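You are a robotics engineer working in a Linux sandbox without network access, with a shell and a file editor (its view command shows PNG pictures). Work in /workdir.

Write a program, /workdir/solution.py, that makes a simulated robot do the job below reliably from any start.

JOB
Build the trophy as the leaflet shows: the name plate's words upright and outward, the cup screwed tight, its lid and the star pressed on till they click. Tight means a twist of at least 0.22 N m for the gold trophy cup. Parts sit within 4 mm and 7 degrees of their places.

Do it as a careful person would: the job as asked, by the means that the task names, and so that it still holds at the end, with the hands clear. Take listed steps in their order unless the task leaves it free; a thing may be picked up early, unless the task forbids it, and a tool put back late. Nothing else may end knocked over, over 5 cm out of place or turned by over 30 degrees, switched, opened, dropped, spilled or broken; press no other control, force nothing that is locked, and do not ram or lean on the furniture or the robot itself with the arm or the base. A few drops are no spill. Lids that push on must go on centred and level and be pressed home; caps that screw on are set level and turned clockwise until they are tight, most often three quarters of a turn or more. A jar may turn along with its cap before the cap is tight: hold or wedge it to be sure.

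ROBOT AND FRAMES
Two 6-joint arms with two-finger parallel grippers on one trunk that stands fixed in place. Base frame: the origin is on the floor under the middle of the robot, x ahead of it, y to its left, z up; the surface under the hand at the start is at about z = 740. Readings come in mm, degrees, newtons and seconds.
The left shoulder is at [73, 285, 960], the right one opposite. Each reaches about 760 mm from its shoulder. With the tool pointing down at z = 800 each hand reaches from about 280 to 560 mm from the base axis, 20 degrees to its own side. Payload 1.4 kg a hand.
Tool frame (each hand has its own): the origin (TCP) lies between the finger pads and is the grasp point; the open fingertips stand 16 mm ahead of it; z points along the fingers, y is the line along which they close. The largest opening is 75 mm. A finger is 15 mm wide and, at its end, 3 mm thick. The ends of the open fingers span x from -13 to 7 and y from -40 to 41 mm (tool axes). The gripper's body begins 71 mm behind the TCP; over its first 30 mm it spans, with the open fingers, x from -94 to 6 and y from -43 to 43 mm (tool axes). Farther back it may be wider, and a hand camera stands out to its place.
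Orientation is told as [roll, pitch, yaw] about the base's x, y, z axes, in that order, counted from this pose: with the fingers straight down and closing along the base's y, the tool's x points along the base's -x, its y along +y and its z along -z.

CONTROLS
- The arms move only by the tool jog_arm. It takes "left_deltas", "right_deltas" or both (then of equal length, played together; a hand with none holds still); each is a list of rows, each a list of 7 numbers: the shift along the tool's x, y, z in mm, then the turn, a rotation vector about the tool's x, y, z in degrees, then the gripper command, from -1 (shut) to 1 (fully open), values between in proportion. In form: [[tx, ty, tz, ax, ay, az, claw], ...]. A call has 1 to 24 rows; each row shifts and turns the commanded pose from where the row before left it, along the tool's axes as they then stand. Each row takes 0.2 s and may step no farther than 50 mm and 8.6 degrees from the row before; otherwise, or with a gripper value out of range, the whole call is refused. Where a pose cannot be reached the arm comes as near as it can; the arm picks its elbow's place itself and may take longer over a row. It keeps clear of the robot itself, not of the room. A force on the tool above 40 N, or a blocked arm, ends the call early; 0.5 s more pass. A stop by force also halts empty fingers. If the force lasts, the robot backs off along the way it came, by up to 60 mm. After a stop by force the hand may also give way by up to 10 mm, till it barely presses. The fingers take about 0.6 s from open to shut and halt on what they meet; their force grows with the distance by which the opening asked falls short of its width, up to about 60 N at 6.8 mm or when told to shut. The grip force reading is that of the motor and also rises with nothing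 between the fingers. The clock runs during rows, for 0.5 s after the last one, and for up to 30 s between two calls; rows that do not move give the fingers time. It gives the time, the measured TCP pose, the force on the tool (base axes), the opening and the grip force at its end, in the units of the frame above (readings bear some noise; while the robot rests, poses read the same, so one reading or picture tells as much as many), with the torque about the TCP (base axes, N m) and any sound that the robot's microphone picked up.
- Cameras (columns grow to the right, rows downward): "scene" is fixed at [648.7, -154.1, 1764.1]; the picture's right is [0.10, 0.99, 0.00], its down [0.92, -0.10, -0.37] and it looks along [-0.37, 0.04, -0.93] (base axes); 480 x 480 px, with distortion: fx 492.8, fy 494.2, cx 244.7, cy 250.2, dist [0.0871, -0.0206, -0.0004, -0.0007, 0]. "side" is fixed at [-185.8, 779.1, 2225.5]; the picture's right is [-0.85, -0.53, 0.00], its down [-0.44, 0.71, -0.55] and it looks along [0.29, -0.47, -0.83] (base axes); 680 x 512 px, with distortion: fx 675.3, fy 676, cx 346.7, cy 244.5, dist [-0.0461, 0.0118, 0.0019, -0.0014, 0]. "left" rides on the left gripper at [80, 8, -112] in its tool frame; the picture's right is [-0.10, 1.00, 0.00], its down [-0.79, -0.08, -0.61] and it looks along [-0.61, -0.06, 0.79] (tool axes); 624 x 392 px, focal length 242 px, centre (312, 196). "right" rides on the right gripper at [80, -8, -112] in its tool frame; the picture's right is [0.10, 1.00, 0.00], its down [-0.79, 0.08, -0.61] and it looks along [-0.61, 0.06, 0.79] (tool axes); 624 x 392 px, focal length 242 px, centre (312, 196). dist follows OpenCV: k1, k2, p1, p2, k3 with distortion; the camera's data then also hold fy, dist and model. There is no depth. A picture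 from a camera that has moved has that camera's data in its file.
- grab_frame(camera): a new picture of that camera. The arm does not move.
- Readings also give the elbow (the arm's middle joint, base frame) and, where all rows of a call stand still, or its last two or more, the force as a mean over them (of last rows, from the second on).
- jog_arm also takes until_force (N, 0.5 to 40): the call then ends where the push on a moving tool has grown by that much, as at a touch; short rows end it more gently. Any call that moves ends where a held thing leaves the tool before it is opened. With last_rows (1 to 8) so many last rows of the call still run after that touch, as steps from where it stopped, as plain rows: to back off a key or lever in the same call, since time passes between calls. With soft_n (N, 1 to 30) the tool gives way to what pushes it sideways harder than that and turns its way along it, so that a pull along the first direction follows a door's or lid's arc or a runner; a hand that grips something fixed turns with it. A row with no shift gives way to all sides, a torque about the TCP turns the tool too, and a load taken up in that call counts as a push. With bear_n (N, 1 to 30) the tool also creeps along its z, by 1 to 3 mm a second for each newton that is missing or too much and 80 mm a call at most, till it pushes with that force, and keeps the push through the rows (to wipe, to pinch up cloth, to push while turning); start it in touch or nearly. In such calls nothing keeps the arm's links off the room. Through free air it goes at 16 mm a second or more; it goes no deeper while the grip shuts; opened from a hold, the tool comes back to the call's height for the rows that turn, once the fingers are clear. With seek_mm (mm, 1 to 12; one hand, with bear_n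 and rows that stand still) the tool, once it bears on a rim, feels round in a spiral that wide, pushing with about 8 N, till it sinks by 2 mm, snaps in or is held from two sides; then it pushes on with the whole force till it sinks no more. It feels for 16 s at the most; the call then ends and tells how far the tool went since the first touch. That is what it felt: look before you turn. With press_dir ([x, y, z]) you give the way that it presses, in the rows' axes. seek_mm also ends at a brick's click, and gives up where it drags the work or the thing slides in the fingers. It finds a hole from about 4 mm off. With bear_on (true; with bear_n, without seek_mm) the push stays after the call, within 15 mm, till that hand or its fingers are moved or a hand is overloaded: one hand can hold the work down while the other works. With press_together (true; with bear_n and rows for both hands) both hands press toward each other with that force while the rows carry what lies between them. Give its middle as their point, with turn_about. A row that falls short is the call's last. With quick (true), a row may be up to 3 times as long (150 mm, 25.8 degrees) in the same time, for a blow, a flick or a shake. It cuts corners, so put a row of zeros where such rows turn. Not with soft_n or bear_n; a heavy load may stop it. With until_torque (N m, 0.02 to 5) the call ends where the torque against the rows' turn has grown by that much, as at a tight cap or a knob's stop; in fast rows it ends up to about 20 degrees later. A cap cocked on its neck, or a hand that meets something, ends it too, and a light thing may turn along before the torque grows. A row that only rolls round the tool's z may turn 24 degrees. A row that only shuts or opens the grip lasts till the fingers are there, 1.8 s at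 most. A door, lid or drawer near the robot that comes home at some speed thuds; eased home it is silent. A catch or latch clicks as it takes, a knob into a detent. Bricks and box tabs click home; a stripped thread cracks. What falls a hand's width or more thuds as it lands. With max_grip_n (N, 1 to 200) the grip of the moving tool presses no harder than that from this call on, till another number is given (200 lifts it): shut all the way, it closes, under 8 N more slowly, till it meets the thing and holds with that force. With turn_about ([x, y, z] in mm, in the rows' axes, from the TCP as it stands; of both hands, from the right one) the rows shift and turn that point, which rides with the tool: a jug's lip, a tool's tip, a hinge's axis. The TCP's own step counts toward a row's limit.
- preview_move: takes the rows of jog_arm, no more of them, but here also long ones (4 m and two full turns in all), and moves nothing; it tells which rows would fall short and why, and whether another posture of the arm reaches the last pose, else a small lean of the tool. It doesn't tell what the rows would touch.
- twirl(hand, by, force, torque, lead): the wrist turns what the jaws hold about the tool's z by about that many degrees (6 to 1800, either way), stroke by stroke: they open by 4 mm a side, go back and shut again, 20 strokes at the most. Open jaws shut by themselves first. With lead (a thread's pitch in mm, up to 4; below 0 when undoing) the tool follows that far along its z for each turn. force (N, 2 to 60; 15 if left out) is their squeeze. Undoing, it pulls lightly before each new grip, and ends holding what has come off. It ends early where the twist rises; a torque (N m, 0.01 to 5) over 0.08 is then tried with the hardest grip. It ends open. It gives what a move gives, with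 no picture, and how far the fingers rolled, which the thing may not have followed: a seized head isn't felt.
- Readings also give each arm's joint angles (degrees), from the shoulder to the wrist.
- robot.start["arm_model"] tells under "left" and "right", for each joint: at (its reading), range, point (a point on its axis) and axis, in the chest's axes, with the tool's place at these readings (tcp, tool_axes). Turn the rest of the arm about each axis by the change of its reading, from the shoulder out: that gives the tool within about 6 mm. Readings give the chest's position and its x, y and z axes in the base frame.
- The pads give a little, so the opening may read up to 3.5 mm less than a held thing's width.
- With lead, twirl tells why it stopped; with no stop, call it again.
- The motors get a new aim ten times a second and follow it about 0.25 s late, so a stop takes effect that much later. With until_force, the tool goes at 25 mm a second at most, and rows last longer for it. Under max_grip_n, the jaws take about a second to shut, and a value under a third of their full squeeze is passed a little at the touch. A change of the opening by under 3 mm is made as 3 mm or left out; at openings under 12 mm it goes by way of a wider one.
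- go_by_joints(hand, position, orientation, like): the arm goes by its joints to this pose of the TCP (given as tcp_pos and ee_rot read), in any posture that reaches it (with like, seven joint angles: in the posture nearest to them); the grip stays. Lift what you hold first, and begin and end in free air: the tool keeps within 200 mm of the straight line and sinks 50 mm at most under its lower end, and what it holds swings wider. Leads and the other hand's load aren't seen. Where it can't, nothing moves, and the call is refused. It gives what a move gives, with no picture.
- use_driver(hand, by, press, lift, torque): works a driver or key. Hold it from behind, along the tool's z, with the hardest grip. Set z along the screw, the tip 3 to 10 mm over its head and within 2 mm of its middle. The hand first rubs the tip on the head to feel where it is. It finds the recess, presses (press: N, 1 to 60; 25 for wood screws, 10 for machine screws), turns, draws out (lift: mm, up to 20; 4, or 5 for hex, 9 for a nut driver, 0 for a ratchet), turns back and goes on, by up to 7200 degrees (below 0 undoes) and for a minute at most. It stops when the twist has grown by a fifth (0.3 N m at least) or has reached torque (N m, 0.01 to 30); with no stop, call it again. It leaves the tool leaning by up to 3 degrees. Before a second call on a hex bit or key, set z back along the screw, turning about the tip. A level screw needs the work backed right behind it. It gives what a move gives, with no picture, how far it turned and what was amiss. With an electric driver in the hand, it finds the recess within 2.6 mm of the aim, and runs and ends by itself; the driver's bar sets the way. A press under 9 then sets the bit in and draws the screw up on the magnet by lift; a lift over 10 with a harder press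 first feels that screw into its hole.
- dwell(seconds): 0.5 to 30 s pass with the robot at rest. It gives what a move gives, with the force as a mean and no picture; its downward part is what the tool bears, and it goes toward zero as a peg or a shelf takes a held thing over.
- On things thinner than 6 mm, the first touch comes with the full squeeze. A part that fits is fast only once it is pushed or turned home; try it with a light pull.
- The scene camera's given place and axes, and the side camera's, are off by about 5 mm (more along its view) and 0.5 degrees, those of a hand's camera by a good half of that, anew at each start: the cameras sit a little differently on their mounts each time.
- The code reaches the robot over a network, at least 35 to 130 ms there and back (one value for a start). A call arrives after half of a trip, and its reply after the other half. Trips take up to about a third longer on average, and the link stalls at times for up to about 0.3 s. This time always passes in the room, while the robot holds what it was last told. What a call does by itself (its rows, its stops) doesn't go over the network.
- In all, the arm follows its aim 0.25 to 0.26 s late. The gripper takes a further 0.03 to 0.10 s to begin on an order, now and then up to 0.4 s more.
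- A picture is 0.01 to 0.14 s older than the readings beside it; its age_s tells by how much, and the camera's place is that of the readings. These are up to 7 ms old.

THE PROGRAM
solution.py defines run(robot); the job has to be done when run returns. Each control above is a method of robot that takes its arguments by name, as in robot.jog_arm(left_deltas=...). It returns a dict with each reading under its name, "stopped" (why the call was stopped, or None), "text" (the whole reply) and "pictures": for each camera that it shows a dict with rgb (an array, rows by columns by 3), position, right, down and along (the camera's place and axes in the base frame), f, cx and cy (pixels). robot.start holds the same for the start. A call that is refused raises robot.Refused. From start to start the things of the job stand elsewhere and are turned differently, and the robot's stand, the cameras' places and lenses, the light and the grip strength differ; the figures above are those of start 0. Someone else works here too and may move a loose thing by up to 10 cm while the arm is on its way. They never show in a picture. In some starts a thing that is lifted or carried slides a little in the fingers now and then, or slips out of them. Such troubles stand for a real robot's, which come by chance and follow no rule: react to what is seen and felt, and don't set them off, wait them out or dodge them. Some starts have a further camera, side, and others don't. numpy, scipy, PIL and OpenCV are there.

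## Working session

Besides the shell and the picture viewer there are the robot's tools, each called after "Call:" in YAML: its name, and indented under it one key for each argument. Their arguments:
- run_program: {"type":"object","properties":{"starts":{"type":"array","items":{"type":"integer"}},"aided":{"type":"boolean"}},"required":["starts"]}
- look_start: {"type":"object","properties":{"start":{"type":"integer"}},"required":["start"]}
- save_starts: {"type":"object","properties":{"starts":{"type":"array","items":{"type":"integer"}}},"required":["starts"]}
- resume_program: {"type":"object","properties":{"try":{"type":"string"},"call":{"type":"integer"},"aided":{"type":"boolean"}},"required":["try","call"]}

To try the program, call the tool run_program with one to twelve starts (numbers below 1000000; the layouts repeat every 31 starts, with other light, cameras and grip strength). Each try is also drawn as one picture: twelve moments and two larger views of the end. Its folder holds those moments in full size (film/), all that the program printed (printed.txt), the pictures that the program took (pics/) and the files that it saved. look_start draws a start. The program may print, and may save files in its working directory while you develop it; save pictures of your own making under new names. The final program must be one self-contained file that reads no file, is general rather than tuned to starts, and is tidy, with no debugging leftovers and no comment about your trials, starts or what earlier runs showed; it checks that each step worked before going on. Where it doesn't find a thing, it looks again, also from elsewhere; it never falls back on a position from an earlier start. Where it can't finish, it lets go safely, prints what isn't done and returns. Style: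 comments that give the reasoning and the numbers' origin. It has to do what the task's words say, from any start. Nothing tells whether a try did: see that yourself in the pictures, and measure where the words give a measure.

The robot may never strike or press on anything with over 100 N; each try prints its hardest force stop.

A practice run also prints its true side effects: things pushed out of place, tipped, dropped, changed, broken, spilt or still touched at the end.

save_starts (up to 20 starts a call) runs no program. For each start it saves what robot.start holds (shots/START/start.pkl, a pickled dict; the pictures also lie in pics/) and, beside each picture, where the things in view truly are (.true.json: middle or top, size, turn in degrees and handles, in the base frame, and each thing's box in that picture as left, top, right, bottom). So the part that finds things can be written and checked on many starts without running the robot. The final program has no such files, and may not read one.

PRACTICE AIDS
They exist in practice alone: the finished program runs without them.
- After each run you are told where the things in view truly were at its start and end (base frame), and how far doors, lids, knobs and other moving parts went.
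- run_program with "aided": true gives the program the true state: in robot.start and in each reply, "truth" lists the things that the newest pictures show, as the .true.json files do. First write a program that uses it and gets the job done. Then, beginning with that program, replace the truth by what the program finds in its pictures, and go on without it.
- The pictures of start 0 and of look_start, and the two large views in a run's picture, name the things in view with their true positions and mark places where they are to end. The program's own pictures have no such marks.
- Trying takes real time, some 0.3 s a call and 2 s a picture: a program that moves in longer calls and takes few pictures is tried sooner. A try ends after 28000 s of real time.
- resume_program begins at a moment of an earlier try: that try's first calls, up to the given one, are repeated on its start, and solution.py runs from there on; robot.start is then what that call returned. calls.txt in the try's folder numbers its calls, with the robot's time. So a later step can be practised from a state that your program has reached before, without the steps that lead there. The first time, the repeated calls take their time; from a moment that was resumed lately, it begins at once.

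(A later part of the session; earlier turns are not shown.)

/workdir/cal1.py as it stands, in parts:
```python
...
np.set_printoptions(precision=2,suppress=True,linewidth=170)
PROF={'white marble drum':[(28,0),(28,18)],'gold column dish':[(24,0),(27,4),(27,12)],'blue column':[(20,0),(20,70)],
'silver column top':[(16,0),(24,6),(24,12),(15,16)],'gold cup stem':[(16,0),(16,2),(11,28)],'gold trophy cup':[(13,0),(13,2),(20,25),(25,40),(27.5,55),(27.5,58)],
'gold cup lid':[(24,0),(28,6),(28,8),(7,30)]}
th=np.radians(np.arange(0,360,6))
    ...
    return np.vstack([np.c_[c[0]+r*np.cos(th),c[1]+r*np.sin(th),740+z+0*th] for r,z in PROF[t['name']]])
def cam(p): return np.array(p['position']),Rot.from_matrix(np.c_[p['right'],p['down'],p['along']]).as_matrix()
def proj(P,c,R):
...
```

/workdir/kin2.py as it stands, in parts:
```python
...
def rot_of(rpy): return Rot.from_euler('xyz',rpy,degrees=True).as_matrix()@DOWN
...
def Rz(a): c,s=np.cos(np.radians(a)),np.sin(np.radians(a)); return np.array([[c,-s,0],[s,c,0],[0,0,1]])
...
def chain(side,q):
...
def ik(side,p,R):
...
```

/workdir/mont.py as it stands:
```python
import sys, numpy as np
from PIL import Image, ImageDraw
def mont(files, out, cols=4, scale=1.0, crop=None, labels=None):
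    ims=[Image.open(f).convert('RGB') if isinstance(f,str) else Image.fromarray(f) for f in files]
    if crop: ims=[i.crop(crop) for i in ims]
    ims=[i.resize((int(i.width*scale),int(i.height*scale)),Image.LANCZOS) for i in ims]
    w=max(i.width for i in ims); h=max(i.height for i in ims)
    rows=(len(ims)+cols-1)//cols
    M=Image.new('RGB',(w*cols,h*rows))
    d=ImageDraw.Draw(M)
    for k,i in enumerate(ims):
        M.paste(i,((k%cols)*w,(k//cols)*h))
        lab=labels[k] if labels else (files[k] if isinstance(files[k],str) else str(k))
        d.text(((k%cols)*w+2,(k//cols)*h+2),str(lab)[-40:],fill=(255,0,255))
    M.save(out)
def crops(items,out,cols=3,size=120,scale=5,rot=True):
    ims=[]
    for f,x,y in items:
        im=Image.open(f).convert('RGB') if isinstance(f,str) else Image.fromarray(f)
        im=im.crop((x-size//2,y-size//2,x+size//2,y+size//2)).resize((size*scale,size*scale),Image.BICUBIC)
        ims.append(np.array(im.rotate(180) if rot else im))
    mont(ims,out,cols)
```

View /workdir/tmp/a.png

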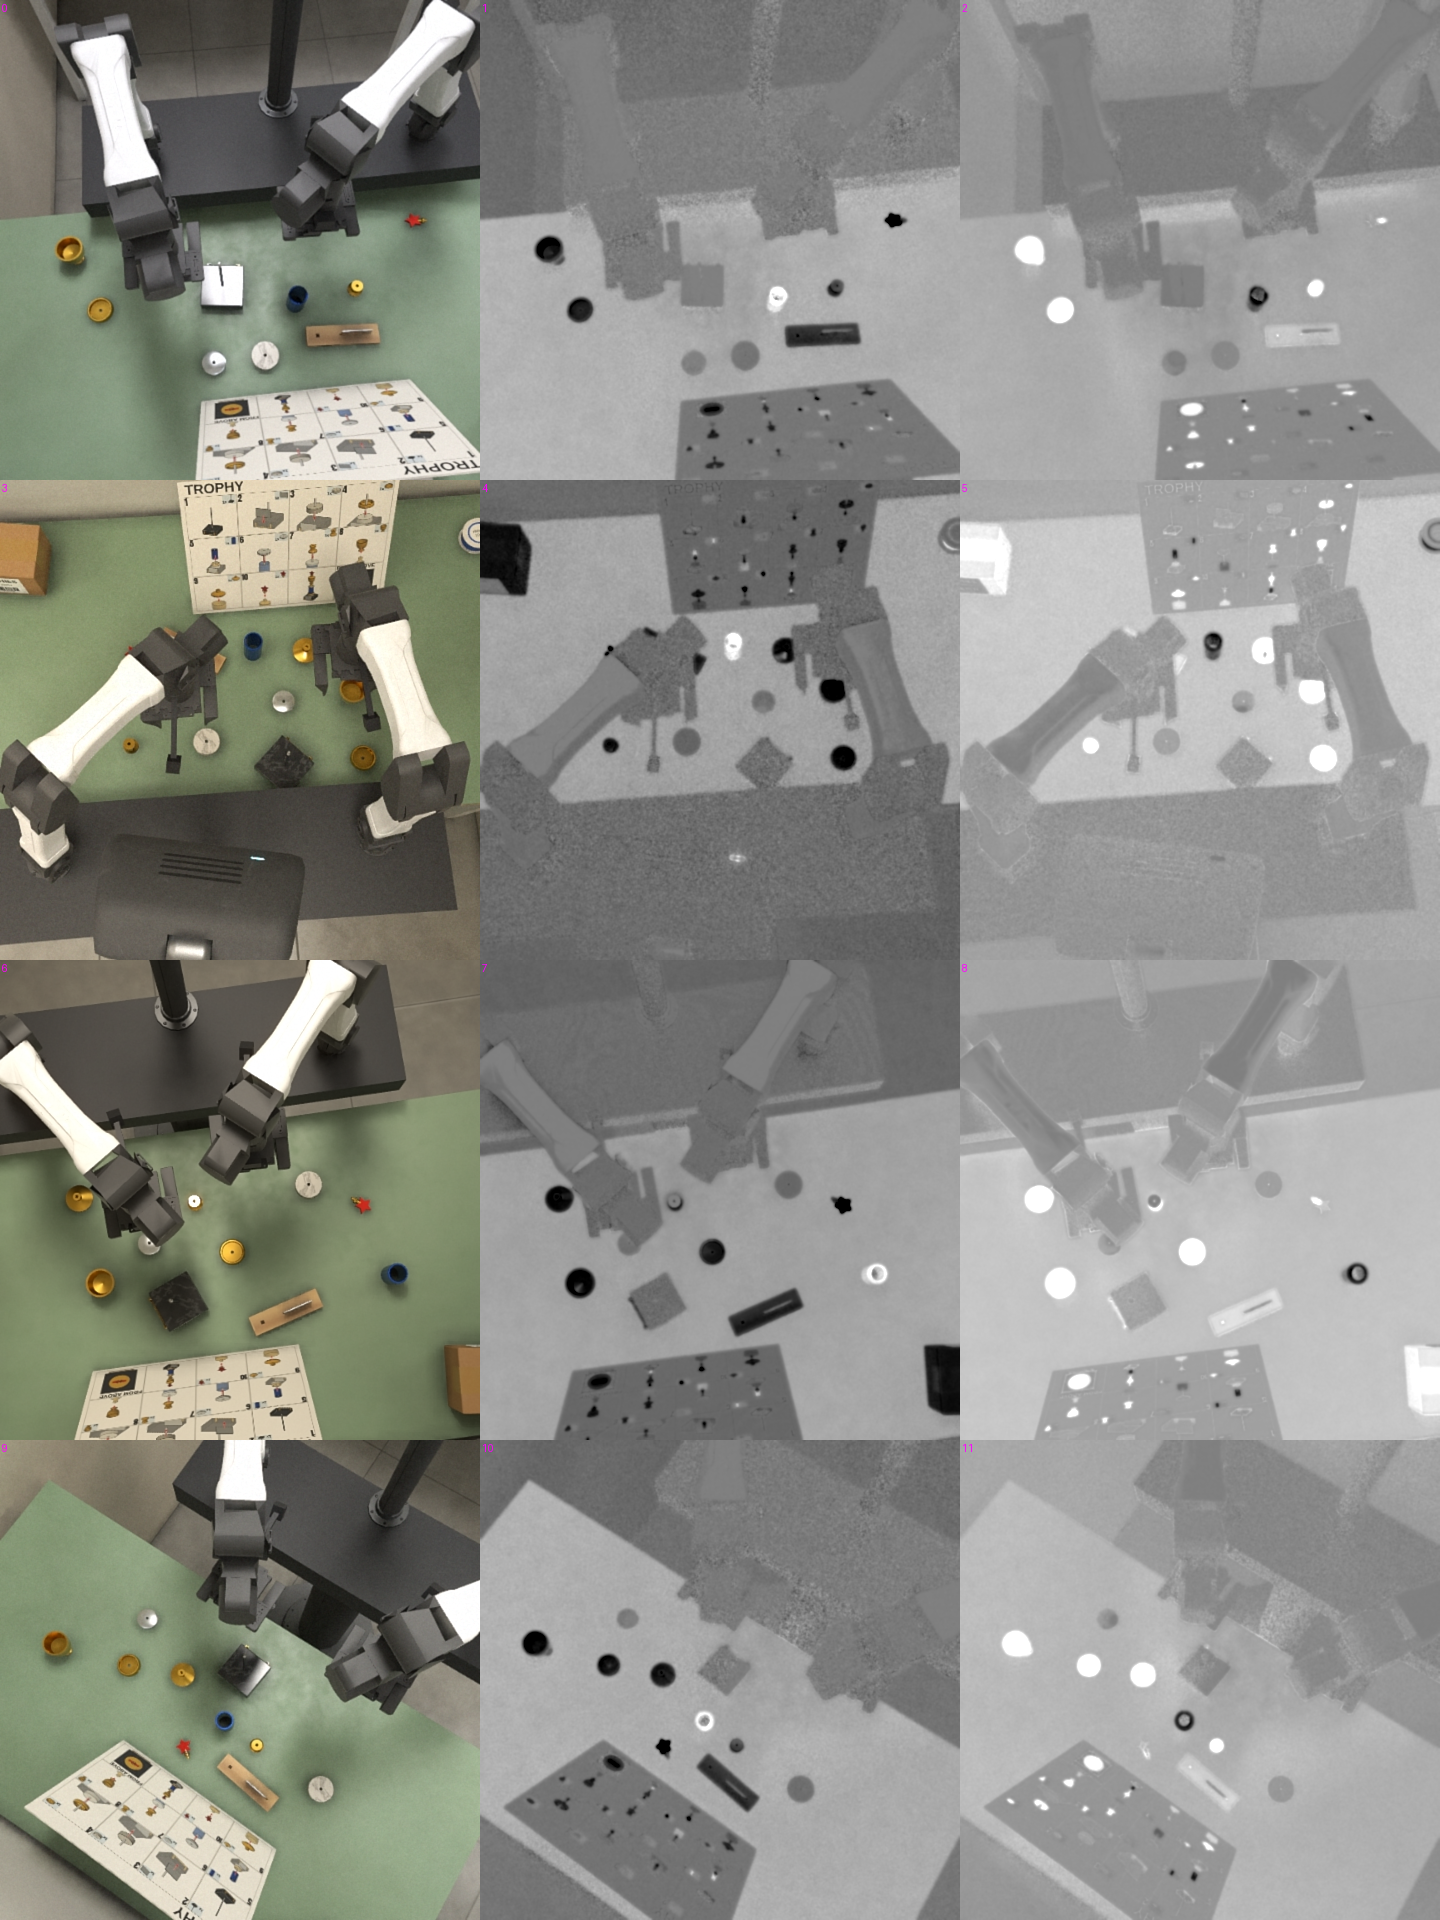

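```bash
cd /workdir; cat > vis0.py <<'E'
import numpy as np, cv2
from kin2 import *
def expm(w):
    return Rot.from_rotvec(w).as_matrix()
class View:
    def __init__(s,pic):
        rgb=pic['rgb']; s.f=pic['f']; s.cx=pic['cx']-.5; s.cy=pic['cy']-.5
        if 'dist' in pic:
            K=np.array([[pic['f'],0,s.cx],[0,pic['fy'],s.cy],[0,0,1]]); K2=K.copy(); K2[1,1]=s.f
            rgb=cv2.undistort(rgb,K,np.array(pic['dist']),None,K2)
        s.rgb=rgb; s.h,s.w=rgb.shape[:2]
        s.c=np.array(pic['position'],float); s.R=Rot.from_matrix(np.c_[pic['right'],pic['down'],pic['along']]).as_matrix()
        L=np.log(rgb.astype(np.float32)+20)
        s.col=np.dstack([L.mean(2),2*(L[...,1]-L[...,0]),1.2*(L[...,1]-L[...,2])])
        s.blocked=np.zeros((s.h,s.w),bool)
    def project(s,P):
        X=(P-s.c)@s.R; return X[...,:2]/np.maximum(X[...,2:],1)*s.f+[s.cx,s.cy]
    def ray(s,uv):
        uv=np.asarray(uv,float); d=np.concatenate([(uv-[s.cx,s.cy])/s.f,np.ones(uv.shape[:-1]+(1,))],-1)@s.R.T
        return d/np.linalg.norm(d,axis=-1,keepdims=True)
    def onplane(s,uv,z):
        d=s.ray(uv); return s.c+d*((z-s.c[2])/d[...,2:])
class Lathe:
    def __init__(s,outer,inner=(),rings=None):
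        s.outer=np.array(outer,float); s.inner=np.array(inner,float).reshape(-1,2)
        s.rings=np.array(outer if rings is None else rings,float)
    def inside(s,P,eps=.15):
        r=np.hypot(P[...,0],P[...,1]); z=P[...,2]
        m=(r<np.interp(z,s.outer[:,1],s.outer[:,0],-1,-1)-eps)&(z>s.outer[0,1]+eps)&(z<s.outer[-1,1]-eps)
        if len(s.inner): m&=r>np.interp(z,s.inner[:,1],s.inner[:,0],-1,-1)+eps
        return m
    def edges(s,eye,step):
        P=[];T=[]
        for r,z in s.rings:
            a=np.linspace(0,2*np.pi,int(max(8,2*np.pi*r/step)),endpoint=False)
            P.append(np.c_[r*np.cos(a),r*np.sin(a),z+0*a]); T.append(np.c_[-np.sin(a),np.cos(a),0*a])
        e=np.hypot(*eye[:2]); a0=np.arctan2(eye[1],eye[0])
        for (r0,z0),(r1,z1) in zip(s.outer[:-1],s.outer[1:]):
            if z1-z0<1e-3: continue
            k=(r1-r0)/(z1-z0); cosd=(r0+k*(eye[2]-z0))/e
            if abs(cosd)>=1: continue
            n=int(np.hypot(r1-r0,z1-z0)/step+.5)
            u=(np.arange(n)+.5)/max(n,1); r=r0+u*(r1-r0); z=z0+u*(z1-z0)
            for a in a0+np.arccos(cosd)*np.array([1,-1]):
                P.append(np.c_[r*np.cos(a),r*np.sin(a),z]); T.append(np.tile([k*np.cos(a),k*np.sin(a),1],(n,1)))
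        return np.vstack(P),np.vstack(T)
class Prism:
    def __init__(s,poly,z0,z1):
        s.poly=np.array(poly,float); s.z=(z0,z1)
    def inside(s,P,eps=.15):
        a=s.poly; b=np.roll(a,-1,0); d=b-a; d/=np.linalg.norm(d,axis=1)[:,None]
        m=(P[...,2]>s.z[0]+eps)&(P[...,2]<s.z[1]-eps)
        for ai,di in zip(a,d): m=m&(di[0]*(P[...,1]-ai[1])-di[1]*(P[...,0]-ai[0])>eps)
        return m
    def edges(s,eye,step):
        P=[];T=[]
        for a,b in zip(s.poly,np.roll(s.poly,-1,0)):
            for p,q in [(np.r_[a,s.z[0]],np.r_[b,s.z[0]]),(np.r_[a,s.z[1]],np.r_[b,s.z[1]]),(np.r_[a,s.z[0]],np.r_[a,s.z[1]])]:
                n=int(np.linalg.norm(q-p)/step); u=(np.arange(n)+.5)[:,None]/max(n,1)
                P.append(p+u*(q-p)); T.append(np.tile(q-p,(n,1)))
        return np.vstack(P),np.vstack(T)
def Box(x0,x1,y0,y1,z0,z1): return Prism([(x0,y0),(x1,y0),(x1,y1),(x0,y1)],z0,z1)
class Group:
    def __init__(s,shown,hidden=()): s.shown=shown; s.all=list(shown)+list(hidden)
    def inside(s,P): return np.any([m.inside(P) for m in s.all],0)
    def edges(s,eye,step):
        e=[m.edges(eye,step) for m in s.shown]; return np.vstack([a for a,b in e]),np.vstack([b for a,b in e])
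STEPS=np.r_[np.arange(.6,6,.6),np.arange(6,30,1.5),np.arange(30,130,3)]
def visible(shape,eye,step):
    P,T=shape.edges(eye,step); d=eye-P; d/=np.linalg.norm(d,axis=1)[:,None]
    ok=~shape.inside(P[:,None]+d[:,None]*STEPS[:,None]).any(1)
    return P[ok],T[ok]/np.linalg.norm(T[ok],axis=1)[:,None]
def contour(view,shape,R,t,px=3):
    eye=R.T@(view.c-t); step=max(1,px*np.linalg.norm(eye)/view.f)
    P,T=visible(shape,eye,step); W=P@R.T+t
    uv=view.project(W); d=view.project(W+.2*T@R.T)-uv; ln=np.linalg.norm(d,axis=1)+1e-9
    n=np.c_[-d[:,1],d[:,0]]/ln[:,None]
    ok=(uv>3).all(1)&(uv<[view.w-4,view.h-4]).all(1)&((W-view.c)@view.R[:,2]>20)
    ok[ok]=~view.blocked[uv[ok,1].astype(int),uv[ok,0].astype(int)]
    return P[ok],uv[ok],n[ok]
def search(view,uv,n,reach):
    s=np.arange(-reach-1,reach+1.01,.5); tang=np.c_[n[:,1],-n[:,0]]
    prof=0
    for k in (-1,0,1):
        g=(uv[:,None]+n[:,None]*s[:,None]+k*tang[:,None]).astype(np.float32)
        prof=prof+cv2.remap(view.col,g[...,0],g[...,1],cv2.INTER_CUBIC,borderMode=cv2.BORDER_REPLICATE)/3
    G=np.linalg.norm(prof[:,2:]-prof[:,:-2],axis=2); s=s[1:-1]
    mid=G[:,1:-1]; peak=(mid>=G[:,:-2])&(mid>G[:,2:])
    k=np.argmax(peak*np.minimum(mid,.25+.2*mid)*np.exp(-.5*(s[1:-1]/reach)**2*2),1)+1; i=np.arange(len(uv))
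    a,b,c=G[i,k-1],G[i,k],G[i,k+1]
    off=s[k]+.25*(a-c)/np.minimum(a-2*b+c,-1e-6)
    return np.clip(off,-reach,reach),np.clip((b-.03)/.12,0,1)*peak[i,k-1]
def draw(view,items,scale=3,crop=None):
    im=cv2.resize(view.rgb,None,fx=scale,fy=scale,interpolation=cv2.INTER_CUBIC)
    for shape,R,t in items:
        P,uv,n=contour(view,shape,R,t)
        for u in (uv+.5)*scale-.5: cv2.circle(im,(int(round(u[0])),int(round(u[1]))),1 if scale>3 else 0,(255,0,255),-1)
    if crop is not None:
        x,y,r=crop; im=np.pad(im,((r*scale,)*2,(r*scale,)*2,(0,0)))[int(y)*scale:int(y+2*r)*scale,int(x)*scale:int(x+2*r)*scale]
    return im
def table_mask(view):
    L=np.log(cv2.GaussianBlur(view.rgb.astype(np.float32),(0,0),.7)+8); a=L[...,1]-L[...,0]; b=L[...,1]-L[...,2]
    g=(a>.0)&(a+b>.27)&(L.mean(2)>4)
    a0,b0=np.median(a[g]),np.median(b[g])
    return (abs(a-a0)<.075)&(abs(b-b0)<.13)&(L.mean(2)>3.7)
SH={'white marble drum':Lathe([(28,0),(28,18)],[(3.5,0),(3.5,18)],[(28,0),(28,18),(3.5,18)]),
'gold column dish':Lathe([(24,0),(27,6),(27,12)],[(22,4),(23.5,12)],[(27,12),(23.5,12)]),
'blue column':Lathe([(20,0),(20,70)],[(17,0),(17,70)],[(20,0),(20,70),(17,70)]),
'silver column top':Lathe([(16,0),(16,6),(24,6),(24,11),(12,16)],[(3.5,0),(3.5,16)],[(24,6),(24,11),(3.5,16)]),
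'gold cup stem':Lathe([(16,0),(16,3),(9,8),(9,22),(11,25),(11,28)],[(3.5,0),(3.5,28)],[(16,0),(11,28),(3.5,28)]),
'gold trophy cup':Lathe([(14,0),(14,2),(7,8),(7,12),(20,25),(25,40),(27.5,55),(27.5,58)],[(23,30),(23,58)],[(27.5,58),(23,58)]),
'gold cup lid':Lathe([(22,0),(22,6),(28,6),(28,9),(7,18),(7,30)],[(3,20),(3,30)],[(28,6),(7,30),(3,30)]),
'trophy base':Group([Box(-45,45,-45,45,0,34),Lathe([(3,34),(3,169)])]),
'parts stand':Box(-75,75,-20,20,0,14)}
def truepose(t):
    R=Rz(t['yaw']) if t['name'] in('trophy base','parts stand') else np.eye(3)
    return R,np.array([t['centre'][0],t['centre'][1],740.])+(R@[0,2.5,0] if t['name']=='trophy base' else 0)
E
cat > cal2.py <<'E'
import pickle,sys
from vis0 import *
from mont import mont
np.set_printoptions(precision=2,suppress=True,linewidth=170)
def gripmask(v,h):
    m=np.zeros((v.h,v.w),np.uint8)
    poly=np.array([(250,162),(260,175),(260,294),(310,292),(312,266),(380,260),(368,152),(380,152),(468,226),(499,280),(460,345),(430,392),(215,392),(188,350),(142,276),(152,256),(222,194)])
    if h=='right': poly=poly*[-1,1]+[623,0]
    cv2.fillPoly(m,[poly],1); return m>0
def solve(v,items,c0):
    # coarse: rotation search on the overlap of centres with non-table blobs
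    fg=(~table_mask(v)&~v.blocked).astype(np.uint8); fg=cv2.morphologyEx(fg,cv2.MORPH_OPEN,np.ones((3,3)))
    n,lab,st,cen=cv2.connectedComponentsWithStats(fg); ok=(st[:,4]>100)&(st[:,4]<6000); B=v.ray(cen[ok])
    C=np.array([t+[0,0,(sh.outer[-1,1]/2 if hasattr(sh,'outer') else 10)] for sh,R,t in items]); D=C-v.c; D/=np.linalg.norm(D,axis=1)[:,None]
    best=(-1,None)
    pairs=[(i,j) for i in range(len(D)) for j in range(len(B)) if D[i]@B[j]>np.cos(.16)]
    for i,j in pairs:
        for k,l in pairs:
            if k>i and l!=j:
                r=Rot.align_vectors(D[[i,k]],B[[j,l]])[0]
                if r.magnitude()>.16: continue
                d=np.arccos(np.clip(r.apply(B)@D.T,-1,1)).min(0); sc=np.exp(-(d/.015)**2).sum()
                if sc>best[0]: best=(sc,r)
    if best[0]<2.3: return None
    v.R=best[1].as_matrix()@v.R
    for reach in [6,6,5,4,3,3,2,2,2]:
        A=[];r=[];w=[]
        for sh,R,t in items:
            P,uv,n=contour(v,sh,R,t,2)
            if not len(P): continue
            off,ww=search(v,uv,n,reach); W=P@R.T+t; X=(W-v.c)@v.R
            g=(np.c_[n,-(n*X[:,:2]).sum(1)/X[:,2]]*v.f/X[:,2:])@v.R.T
            A.append(np.c_[-g,-np.cross(W-v.c,g)]); r.append(off); w.append(ww)
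        A=np.vstack(A);r=np.concatenate(r);w=np.concatenate(w); x=np.zeros(6)
        for it in range(5):
            ww=w/(1+((r-A@x)/(reach/4))**2)
            H=A.T@(A*ww[:,None])+np.diag([.003]*3+[0]*3); x=np.linalg.solve(H,A.T@(ww*r)+np.r_[.003*(c0-v.c),0,0,0])
        v.c=v.c+x[:3]; v.R=expm(x[3:])@v.R
    return (w*(abs(r)<.7)).sum()/len(r),H
if __name__=='__main__':
  out=[];ims=[]
  for run in sys.argv[1:]:
    D=pickle.load(open(run+'/log.pkl','rb')); T={t['name']:t for t in D['start']['truth']}
    for e in D['log']: T.update({t['name']:t for t in e['g']['truth']})
    items=[(SH[n],*truepose(t)) for n,t in T.items() if n in SH]
    for e in D['log']:
        h=e['hand']; v=View(e['g']['pictures'][h]); v.blocked=gripmask(v,h); c0,R0=v.c.copy(),v.R.copy()
        res=solve(v,items,c0)
        if res is None: print('fail'); continue
        q=np.array(e['r'][h+'_joint angles'])[J]; Rt=rot_of(e['r'][h+'_ee_rot']); p=np.array(e['r'][h+'_tcp_pos'])
        dR=v.R@R0.T; w=Rot.from_matrix(dR).as_rotvec(degrees=True)
        print(h[0],q.round(0),'dtcp',(v.c+dR@(p-c0)-p).round(1),'rot',w.round(1),'tool',(Rt.T@w).round(1),round(res[0],2))
        out.append(dict(run=run,h=h,q=q,p=p,Rt=Rt,c0=c0,R0=R0,c=v.c,R=v.R,score=res[0],H=res[1],cmd=e['cmd']))
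        if len(ims)<4: ims.append(draw(v,items,2))
  pickle.dump(out,open('tmp/cal.pkl','wb')); mont(ims,'tmp/a.png',2,.8)
E
python3 cal2.py runs/005_start0 runs/005_start4 runs/005_start11 > tmp/o.txt; head -66 tmp/o.txt
```

```text
fail
l [ -8. -36. 133.  49.  89.  -3.] dtcp [-5.9  4.4 13.8] rot [ 1.5 -3.4 -0.7] tool [-0.7 -3.5  1.2] 0.67
fail
l [34.  6. 92. 73. 97. 34.] dtcp [-3.  -9.3 14.5] rot [-0.6 -3.2 -1. ] tool [ 0.7 -3.2  0.8] 0.61
l [ 33.  12.  88.  58.  60. -51.] dtcp [-1.8 -5.7 15.3] rot [-0.4 -3.4 -0.6] tool [-2.4 -0.4  2.5] 0.55
l [52. 14. 83. 66. 94. 16.] dtcp [ -6.9 -10.4  10.6] rot [-1.8 -3.2 -0.9] tool [-0.2 -3.7  1. ] 0.56
l [ 57.   2. 101.  80. 101. -75.] dtcp [ -6.7 -13.4   9.2] rot [-2.4 -2.8 -1.1] tool [-3.8  0.1  0.4] 0.59
l [52.  5. 97. 40. 91.  1.] dtcp [ -6.6 -12.9  21.2] rot [-0.5 -2.4 -0.7] tool [-0.8 -1.9  1.5] 0.59
l [ 50. -11. 110.  60. 110.  44.] dtcp [ -8.1 -11.   16.8] rot [-1.6 -2.7 -0.9] tool [ 1.8 -2.8  0.1] 0.59
fail
l [  36.   24.   78.   80.   88. -107.] dtcp [-2.8 -9.5  9. ] rot [-1.2 -3.6 -1.5] tool [-3.1  2.1  1.6] 0.59
l [48. 22. 70. 62. 94.  9.] dtcp [ -6.8 -10.1  13.1] rot [-1.  -3.3 -0.8] tool [-0.8 -3.2  1.3] 0.59
l [-11. -46. 127.  58.  80. -12.] dtcp [-9.6  5.1 18.3] rot [ 2.2 -4.  -0.4] tool [-1.7 -3.9  1.9] 0.68
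l [58. 14. 89. 36. 90.  1.] dtcp [-7.1  0.7  1.6] rot [-3.8 -3.4 -1.6] tool [ 0.4 -5.   1.8] 0.5
l [ 58.  -6. 120.  32. 112.  28.] dtcp [-8.7 -8.2 18.1] rot [-1.7 -2.2 -0.4] tool [ 0.8 -2.7 -0.2] 0.56
l [ 10. -13. 111.  68.  94.  14.] dtcp [-4.7 -2.3  9.6] rot [ 0.8 -4.4 -1.1] tool [-0.2 -4.5  1.1] 0.64
l [  4.  23.  67.  81.  66. -70.] dtcp [ 4.4  1.6 11.2] rot [ 0.9 -2.8 -1.3] tool [-2.1  0.1  2.5] 0.7
l [52.  2. 94. 58. 88. -4.] dtcp [ -7.5 -10.2  16.5] rot [-1.6 -2.9 -0.5] tool [-1.2 -2.9  1.2] 0.54
l [27.  3. 94. 84. 87. 82.] dtcp [-4.9 -5.   9.4] rot [-0.4 -4.4 -1.6] tool [ 3.7 -2.2  1.8] 0.75
l [ 56.  17.  84.  60. 111.  47.] dtcp [-10.2 -11.3  14.2] rot [-1.9 -2.6 -0.9] tool [ 1.9 -2.8  0.1] 0.55
l [ 54.  28.  68.  70. 102.  42.] dtcp [ -8.5 -12.2  11.1] rot [-1.7 -3.1 -1. ] tool [ 1.4 -3.4  0.6] 0.54
l [ 15.   3. 102.  40.  61. -34.] dtcp [-5.2  0.1 12.9] rot [ 0.1 -4.2 -0.5] tool [-2.2 -2.1  3. ] 0.54
fail
r [26. 17. 87. 75. 91. 40.] dtcp [ 7.  -9.  -4.2] rot [-2.3  4.6  0.8] tool [ 3.3  3.9 -0.9] 0.58
r [ 18. -27. 126.  59. 101.  24.] dtcp [ 6.3 -3.1 -8.3] rot [-2.   5.8  1.2] tool [ 2.1  5.4 -2.3] 0.5
fail
r [ 25.  -5. 109.  56.  97.  19.] dtcp [ 8.3 -5.4 -2.8] rot [-3.2  6.2  1.1] tool [ 2.1  6.4 -1.9] 0.62
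fail
fail
r [38. 14. 84. 54. 90. -0.] dtcp [  6.2  -9.  -12.4] rot [-4.6  4.3  1.2] tool [ 0.2  6.2 -1.5] 0.77
fail
fail
fail
r [ 38.  32.  59.  78.  82. -34.] dtcp [ 4.9 -9.4 -7. ] rot [-4.1  4.5  1. ] tool [-3.2  5.3 -0.3] 0.79
r [  40.   -9.  123.   59.  111. -112.] dtcp [  5.1 -15.8 -10.7] rot [-3.5  5.5  0.9] tool [-5.  -3.  -3.1] 0.55
r [35.  4. 92. 60. 95. 10.] dtcp [  5.6  -8.2 -10.7] rot [-3.9  4.5  1.2] tool [ 1.1  5.7 -1.9] 0.68
r [  4. -16. 120.  50.  83. -15.] dtcp [3.6 4.5 0.4] rot [-2.1  6.2  0.8] tool [-0.5  6.5 -0.7] 0.56
r [ -2.  -9. 113.  55.  76. -32.] dtcp [ 3.1  7.  -3.1] rot [-0.8  5.6  0.9] tool [-2.5  5.2  0.1] 0.57
r [33. 11. 82. 77. 95. 30.] dtcp [ 7.2 -9.9 -5.8] rot [-3.3  4.8  1. ] tool [ 2.8  5.  -1.5] 0.64
fail
fail
r [ 12. -25. 122.  50.  89.  -2.] dtcp [ 5.7  2.2 -2.6] rot [-2.9  6.3  0.9] tool [ 0.5  6.8 -1.4] 0.65
r [29. 10. 86. 75. 94. 27.] dtcp [ 7.8 -8.7 -4.7] rot [-2.7  5.   0.9] tool [ 2.4  5.1 -1.3] 0.63
r [-21.  -6. 108.  59.  54. -58.] dtcp [ 4.  14.8 -1.7] rot [0.7 4.8 0.7] tool [-3.3  3.   1.9] 0.55
fail
l [ 59.  14.  90.  78. 113.  95.] dtcp [ 6.  -2.7 -1.2] rot [-1.6 -0.4  6.3] tool [-1.1  0.6 -6.5] 0.61
l [35.  6. 92. 73. 97. 34.] dtcp [ 0.8 -2.1 -1.4] rot [-2.   0.4  6.1] tool [ 0.9  0.4 -6.3] 0.64
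l [-13.  -9. 109.  76.  60. -82.] dtcp [-4.4 -0.1  2.1] rot [-3.   2.8  5.5] tool [ 0.4 -1.9 -6.6] 0.64
l [  5.  -7. 107.  75.  68. -76.] dtcp [-4.4  2.5  2.7] rot [-2.2  3.2  6. ] tool [ 0.9 -1.8 -6.8] 0.63
l [52. 14. 83. 67. 95. 16.] dtcp [-2.  -4.3  1.3] rot [-1.3  2.7  6. ] tool [ 0.8  1.4 -6.5] 0.67
l [ 57.   2. 101.  80. 102. -75.] dtcp [-5.3  9.5 -1.3] rot [-1.4  0.9  6.7] tool [ 1.1 -1.6 -6.6] 0.59
fail
fail
l [  36.   24.   78.   80.   88. -107.] dtcp [-1.1 11.6 -3.1] rot [-1.   2.8  6.3] tool [ 0.6 -2.9 -6.4] 0.61
l [ 20.  -7. 112.  60.  93.  13.] dtcp [ 1.1 -1.6 -2.1] rot [-3.7  0.7  5.6] tool [ 2.2  0.2 -6.4] 0.57
l [  8. -14. 109.  75.  76. -51.] dtcp [-3.7 -1.6  3.5] rot [-2.3  2.4  5.8] tool [ 1.3 -0.8 -6.5] 0.66
fail
l [ 58.  -8. 121.  32. 113.  29.] dtcp [-0.2 -1.6 -4.4] rot [-4.9  3.6  5.3] tool [ 1.   1.6 -7.9] 0.38
l [ 10. -13. 110.  68.  94.  14.] dtcp [ 0.2 -6.3 -0.5] rot [-2.6 -0.6  6. ] tool [ 0.9 -0.4 -6.5] 0.7
l [  4.  24.  66.  81.  66. -70.] dtcp [ 0.2  2.7 -0.1] rot [-2.7  4.3  5.5] tool [ 2.  -1.5 -7.1] 0.67
l [ 38.  -2.  96.  68.  69. -48.] dtcp [-0.6  4.2  5.6] rot [-0.5  5.4  5.3] tool [ 2.4 -0.5 -7.2] 0.52
l [ 55.   2.  93.  67.  84. -15.] dtcp [-4.6  3.5  3.8] rot [-1.2  3.8  5.9] tool [ 1.9  0.1 -6.9] 0.59
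l [ 18.  10.  94.  70.  55. -79.] dtcp [2.1 5.  5.9] rot [-0.3  6.   4.6] tool [ 2.1 -1.2 -7.2] 0.54
l [ -6.  10.  93.  59.  75. -39.] dtcp [-1.1 -3.6  3.8] rot [-3.4  1.8  5.5] tool [ 1.3 -0.5 -6.5] 0.67
l [52.  2. 94. 58. 88. -4.] dtcp [-5.1  0.1  2.3] rot [-1.7  3.8  5.4] tool [ 1.4  0.7 -6.6] 0.55
l [ -1.  14.  86.  66.  82. -30.] dtcp [-0.2 -3.   2.5] rot [-2.9  1.2  6.1] tool [ 1.4 -0.3 -6.7] 0.69
```

View /workdir/tmp/a.png

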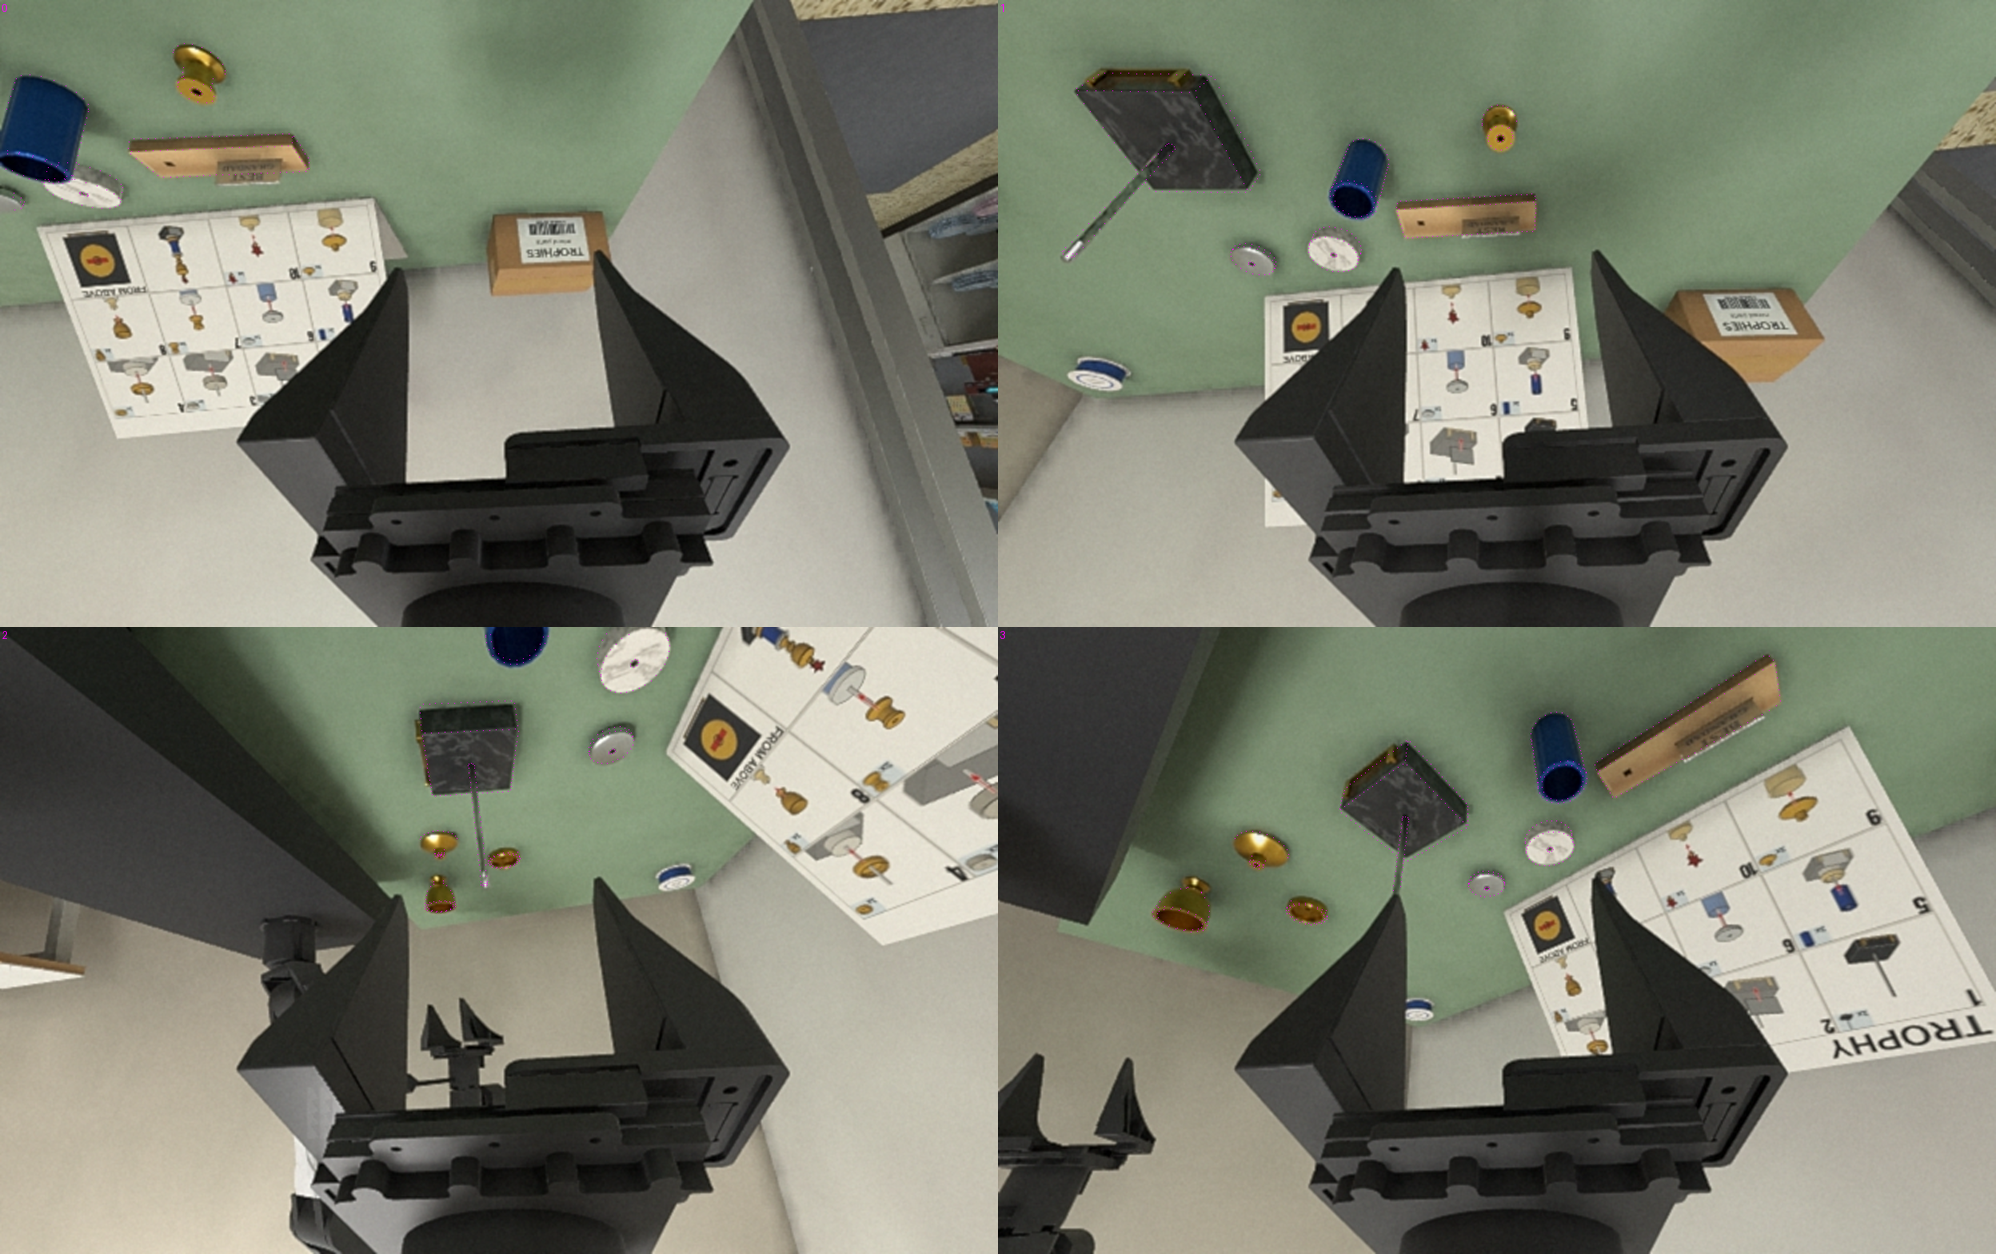

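```bash
cd /workdir; cat > cal3.py <<'E'
import pickle,sys
from kin2 import *
np.set_printoptions(precision=2,suppress=True,linewidth=170)
D=[d for d in pickle.load(open('tmp/cal.pkl','rb')) if d['score']>.5]
def feats(d):
    p,R,P,A=chain(d['h'],d['q']); c=d['c0']
    Jc=np.vstack([np.cross(A,c-P).T,A.T])*np.pi/180
    Rt=d['Rt']; M=np.zeros((6,6)); M[:3,:3]=Rt; M[3:,3:]=Rt*np.pi/180
    # gravity torque, point masses
    pts=[(.5*(P[1]+P[2]),1.5,1),(.5*(P[2]+P[3]),1.0,2),(P[4],.5,3),(p+R@[-44,0,-130],.4,4),(p+R@[-40,0,-80],.7,5),(c,.1,5)]
    tau=np.array([sum(m*9.81e-3*np.cross(x-P[j],[0,0,-1])@A[j] for x,m,l in pts if l>=j) for j in range(6)])
    lag=ik(d['h'],*d['cmd'])-d['q']
    y=np.r_[d['c']-c,Rot.from_matrix(d['R']@d['R0'].T).as_rotvec()]
    return Jc,M,tau,lag,y
keys=sorted({(d['run'],d['h']) for d in D})
for mode in ['off','off+mount','off+mount+tau','off+mount+tau+lag']:
  print(mode)
  for k in keys:
    E=[d for d in D if (d['run'],d['h'])==k]; A=[];Y=[];W=[]
    for d in E:
        Jc,M,tau,lag,y=feats(d)
        a=[Jc]+([M] if 'mount' in mode else [])+([Jc*tau] if 'tau' in mode else [])+([Jc*np.tanh(lag/.1)] if 'lag' in mode else [])
        A.append(np.hstack(a)); Y.append(y)
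        C=np.linalg.inv(d['H'])*4+np.diag([.5**2]*3+[.002**2]*3); W.append(np.linalg.cholesky(np.linalg.inv(C)).T)
    A=np.array(A);Y=np.array(Y);W=np.array(W)
    sig=np.r_[[4]*6,[3,3,3,.3,.3,.3] if 'mount' in mode else [],[.2,.2,.2,1,1,1] if 'tau' in mode else [],[.3]*6 if 'lag' in mode else []]
    w=np.ones(len(E))
    for it in range(8):
        a=np.vstack((W@A)*w[:,None,None]); y=np.concatenate((W@Y[...,None])[...,0]*w[:,None])
        x=np.linalg.solve(a.T@a+np.diag(1/sig**2),a.T@y); r=Y-A@x
        chi=((W@r[...,None])**2).sum((1,2)); w=1/np.sqrt(1+chi/15)
    print(k[0][-7:],k[1][0],len(E),'chi %.1f'%np.median(chi),'res',(1.48*np.median(abs(r),0)*[1,1,1,57,57,57]),'\n     x',x)
E
python3 cal3.py
```

```text
off
_start0 l 19 chi 41.8 res [5.99 4.77 5.47 0.32 0.48 0.36] 
     x [ 1.94 -1.9   0.07 -1.32  1.36  0.38]
_start0 r 13 chi 68.9 res [4.65 3.51 4.61 0.51 0.78 0.13] 
     x [-1.36  5.22 -4.67  4.98 -0.22 -2.42]
start11 l 22 chi 146.8 res [5.06 8.91 5.75 0.58 0.69 0.19] 
     x [ 0.15 -2.68  0.77 -2.7  -4.02  0.2 ]
start11 r 20 chi 49.1 res [5.57 2.39 3.6  0.6  0.7  0.18] 
     x [ 0.65  0.66 -1.19  0.35  0.44 -1.1 ]
_start4 l 17 chi 21.9 res [3.64 3.   3.56 0.43 0.7  0.32] 
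     x [-1.05  0.19 -0.63  1.01 -1.68  5.62]
_start4 r 19 chi 44.4 res [4.17 4.48 4.27 0.5  0.45 0.33] 
     x [ 0.03  2.6  -2.49  3.07  1.97 -1.97]
off+mount
_start0 l 19 chi 31.6 res [4.99 3.16 5.02 0.25 0.44 0.23] 
     x [ 1.84 -1.21  0.84 -2.68  1.23  0.34  1.23 -0.78 -8.68 -0.26 -0.1   0.02]
_start0 r 13 chi 44.8 res [3.29 5.72 2.22 0.36 0.61 0.19] 
     x [-1.79  3.28 -4.3   6.53 -0.16 -2.69 -9.61  5.91  9.21 -0.15  0.41 -0.13]
start11 l 22 chi 73.3 res [2.79 5.91 4.98 0.33 0.36 0.16] 
     x [ -0.5   -2.35   3.22  -5.8   -4.34  -0.43   3.59  -1.21 -14.51  -0.08   0.27   0.02]
start11 r 20 chi 16.2 res [3.09 3.2  3.26 0.41 0.45 0.25] 
     x [ 0.29  0.47 -0.81  0.2   0.46 -1.47 -1.79  3.77 -1.65 -0.17  0.18 -0.09]
_start4 l 17 chi 21.6 res [3.38 2.47 4.7  0.32 0.52 0.29] 
     x [-1.27  0.35 -0.54  0.8  -1.37  5.37  0.62 -1.93  0.84  0.26 -0.54  0.  ]
_start4 r 19 chi 38.9 res [1.39 3.15 3.48 0.54 0.38 0.33] 
     x [-0.38  2.36 -2.9   3.56  1.84 -2.32  0.72  3.63  2.77  0.06  0.1  -0.1 ]
off+mount+tau
_start0 l 19 chi 24.3 res [3.85 3.88 4.19 0.4  0.59 0.26] 
     x [ 1.78 -2.34  1.72 -2.92  1.22  0.27  0.41 -1.27 -9.48 -0.28 -0.08  0.03  0.    0.11 -0.05 -0.21  1.14 -0.12]
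_start0 r 13 chi 26.0 res [2.41 5.79 3.19 0.32 0.43 0.22] 
     x [-1.53  3.5  -6.75  7.63 -0.23 -2.46 -9.38  5.   16.04  0.1   0.36 -0.11  0.   -0.05  0.18  1.07 -0.33 -0.05]
start11 l 22 chi 33.4 res [2.46 5.74 3.4  0.51 0.5  0.2 ] 
     x [ -0.25  -4.08   4.09  -5.42  -3.99  -0.15   3.08  -0.87 -12.3    0.12   0.17   0.01   0.     0.25  -0.2    0.75   3.05   0.06]
start11 r 20 chi 11.7 res [2.25 2.17 2.43 0.3  0.3  0.29] 
     x [ 0.27 -0.25 -1.62  1.16  0.41 -1.49 -1.38  4.13  3.56 -0.13  0.23 -0.1   0.    0.06 -0.02  0.52  1.38 -0.21]
_start4 l 17 chi 19.0 res [4.18 2.55 4.44 0.34 0.6  0.29] 
     x [-1.3  -0.1   0.35  0.45 -1.38  5.35  0.24 -2.04 -0.06  0.26 -0.52  0.    0.    0.06 -0.1   0.5  -0.23  0.  ]
_start4 r 19 chi 31.9 res [1.65 3.42 2.59 0.62 0.39 0.23] 
     x [-0.37  3.24 -3.89  3.38  1.8  -2.3   1.03  3.11  2.2   0.04 -0.15 -0.09  0.   -0.08  0.16  0.47 -0.93 -0.14]
off+mount+tau+lag
_start0 l 19 chi 24.5 res [3.88 3.97 4.04 0.42 0.53 0.27] 
     x [ 1.78 -2.19  1.8  -2.91  1.2   0.25  0.51 -1.2  -9.61 -0.3  -0.08  0.03  0.    0.09 -0.06 -0.25  1.09 -0.12 -0.02  0.02 -0.02 -0.05 -0.03 -0.04]
_start0 r 13 chi 28.3 res [2.1  4.03 2.18 0.35 0.38 0.25] 
     x [-1.8   3.69 -5.86  7.2  -0.37 -2.63 -8.48  5.9  15.19  0.17  0.46 -0.13  0.   -0.04  0.03  1.14 -0.48  0.01 -0.27 -0.2   0.13  0.26  0.04 -0.16]
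start11 l 22 chi 34.9 res [2.51 5.95 3.53 0.53 0.38 0.23] 
     x [ -0.29  -4.01   4.08  -5.2   -4.05  -0.21   2.76  -0.94 -11.32   0.13   0.1    0.02   0.     0.23  -0.22   0.81   2.48   0.05   0.11   0.04   0.03  -0.07  -0.15   0.05]
start11 r 20 chi 6.7 res [1.7  1.68 2.6  0.25 0.33 0.16] 
     x [ 0.36 -0.32 -1.13  0.96  0.43 -1.39 -1.83  3.87  2.91 -0.06  0.26 -0.09  0.    0.07 -0.07  0.47  1.21 -0.12 -0.15 -0.03  0.02 -0.06 -0.1   0.02]
_start4 l 17 chi 18.0 res [4.28 2.34 4.55 0.36 0.71 0.2 ] 
     x [-1.3   0.01  0.39  0.55 -1.37  5.35  0.38 -2.15  0.04  0.24 -0.55  0.01  0.    0.05 -0.12  0.44 -0.32  0.02 -0.09  0.01  0.05 -0.07 -0.08  0.03]
_start4 r 19 chi 20.7 res [2.04 3.08 2.91 0.57 0.43 0.18] 
     x [-0.38  3.01 -3.81  3.45  1.62 -2.34  0.8   3.23  2.63  0.21 -0.15 -0.09  0.   -0.05  0.12  0.55 -1.07 -0.06 -0.19  0.04  0.27  0.18 -0.26 -0.08]
```

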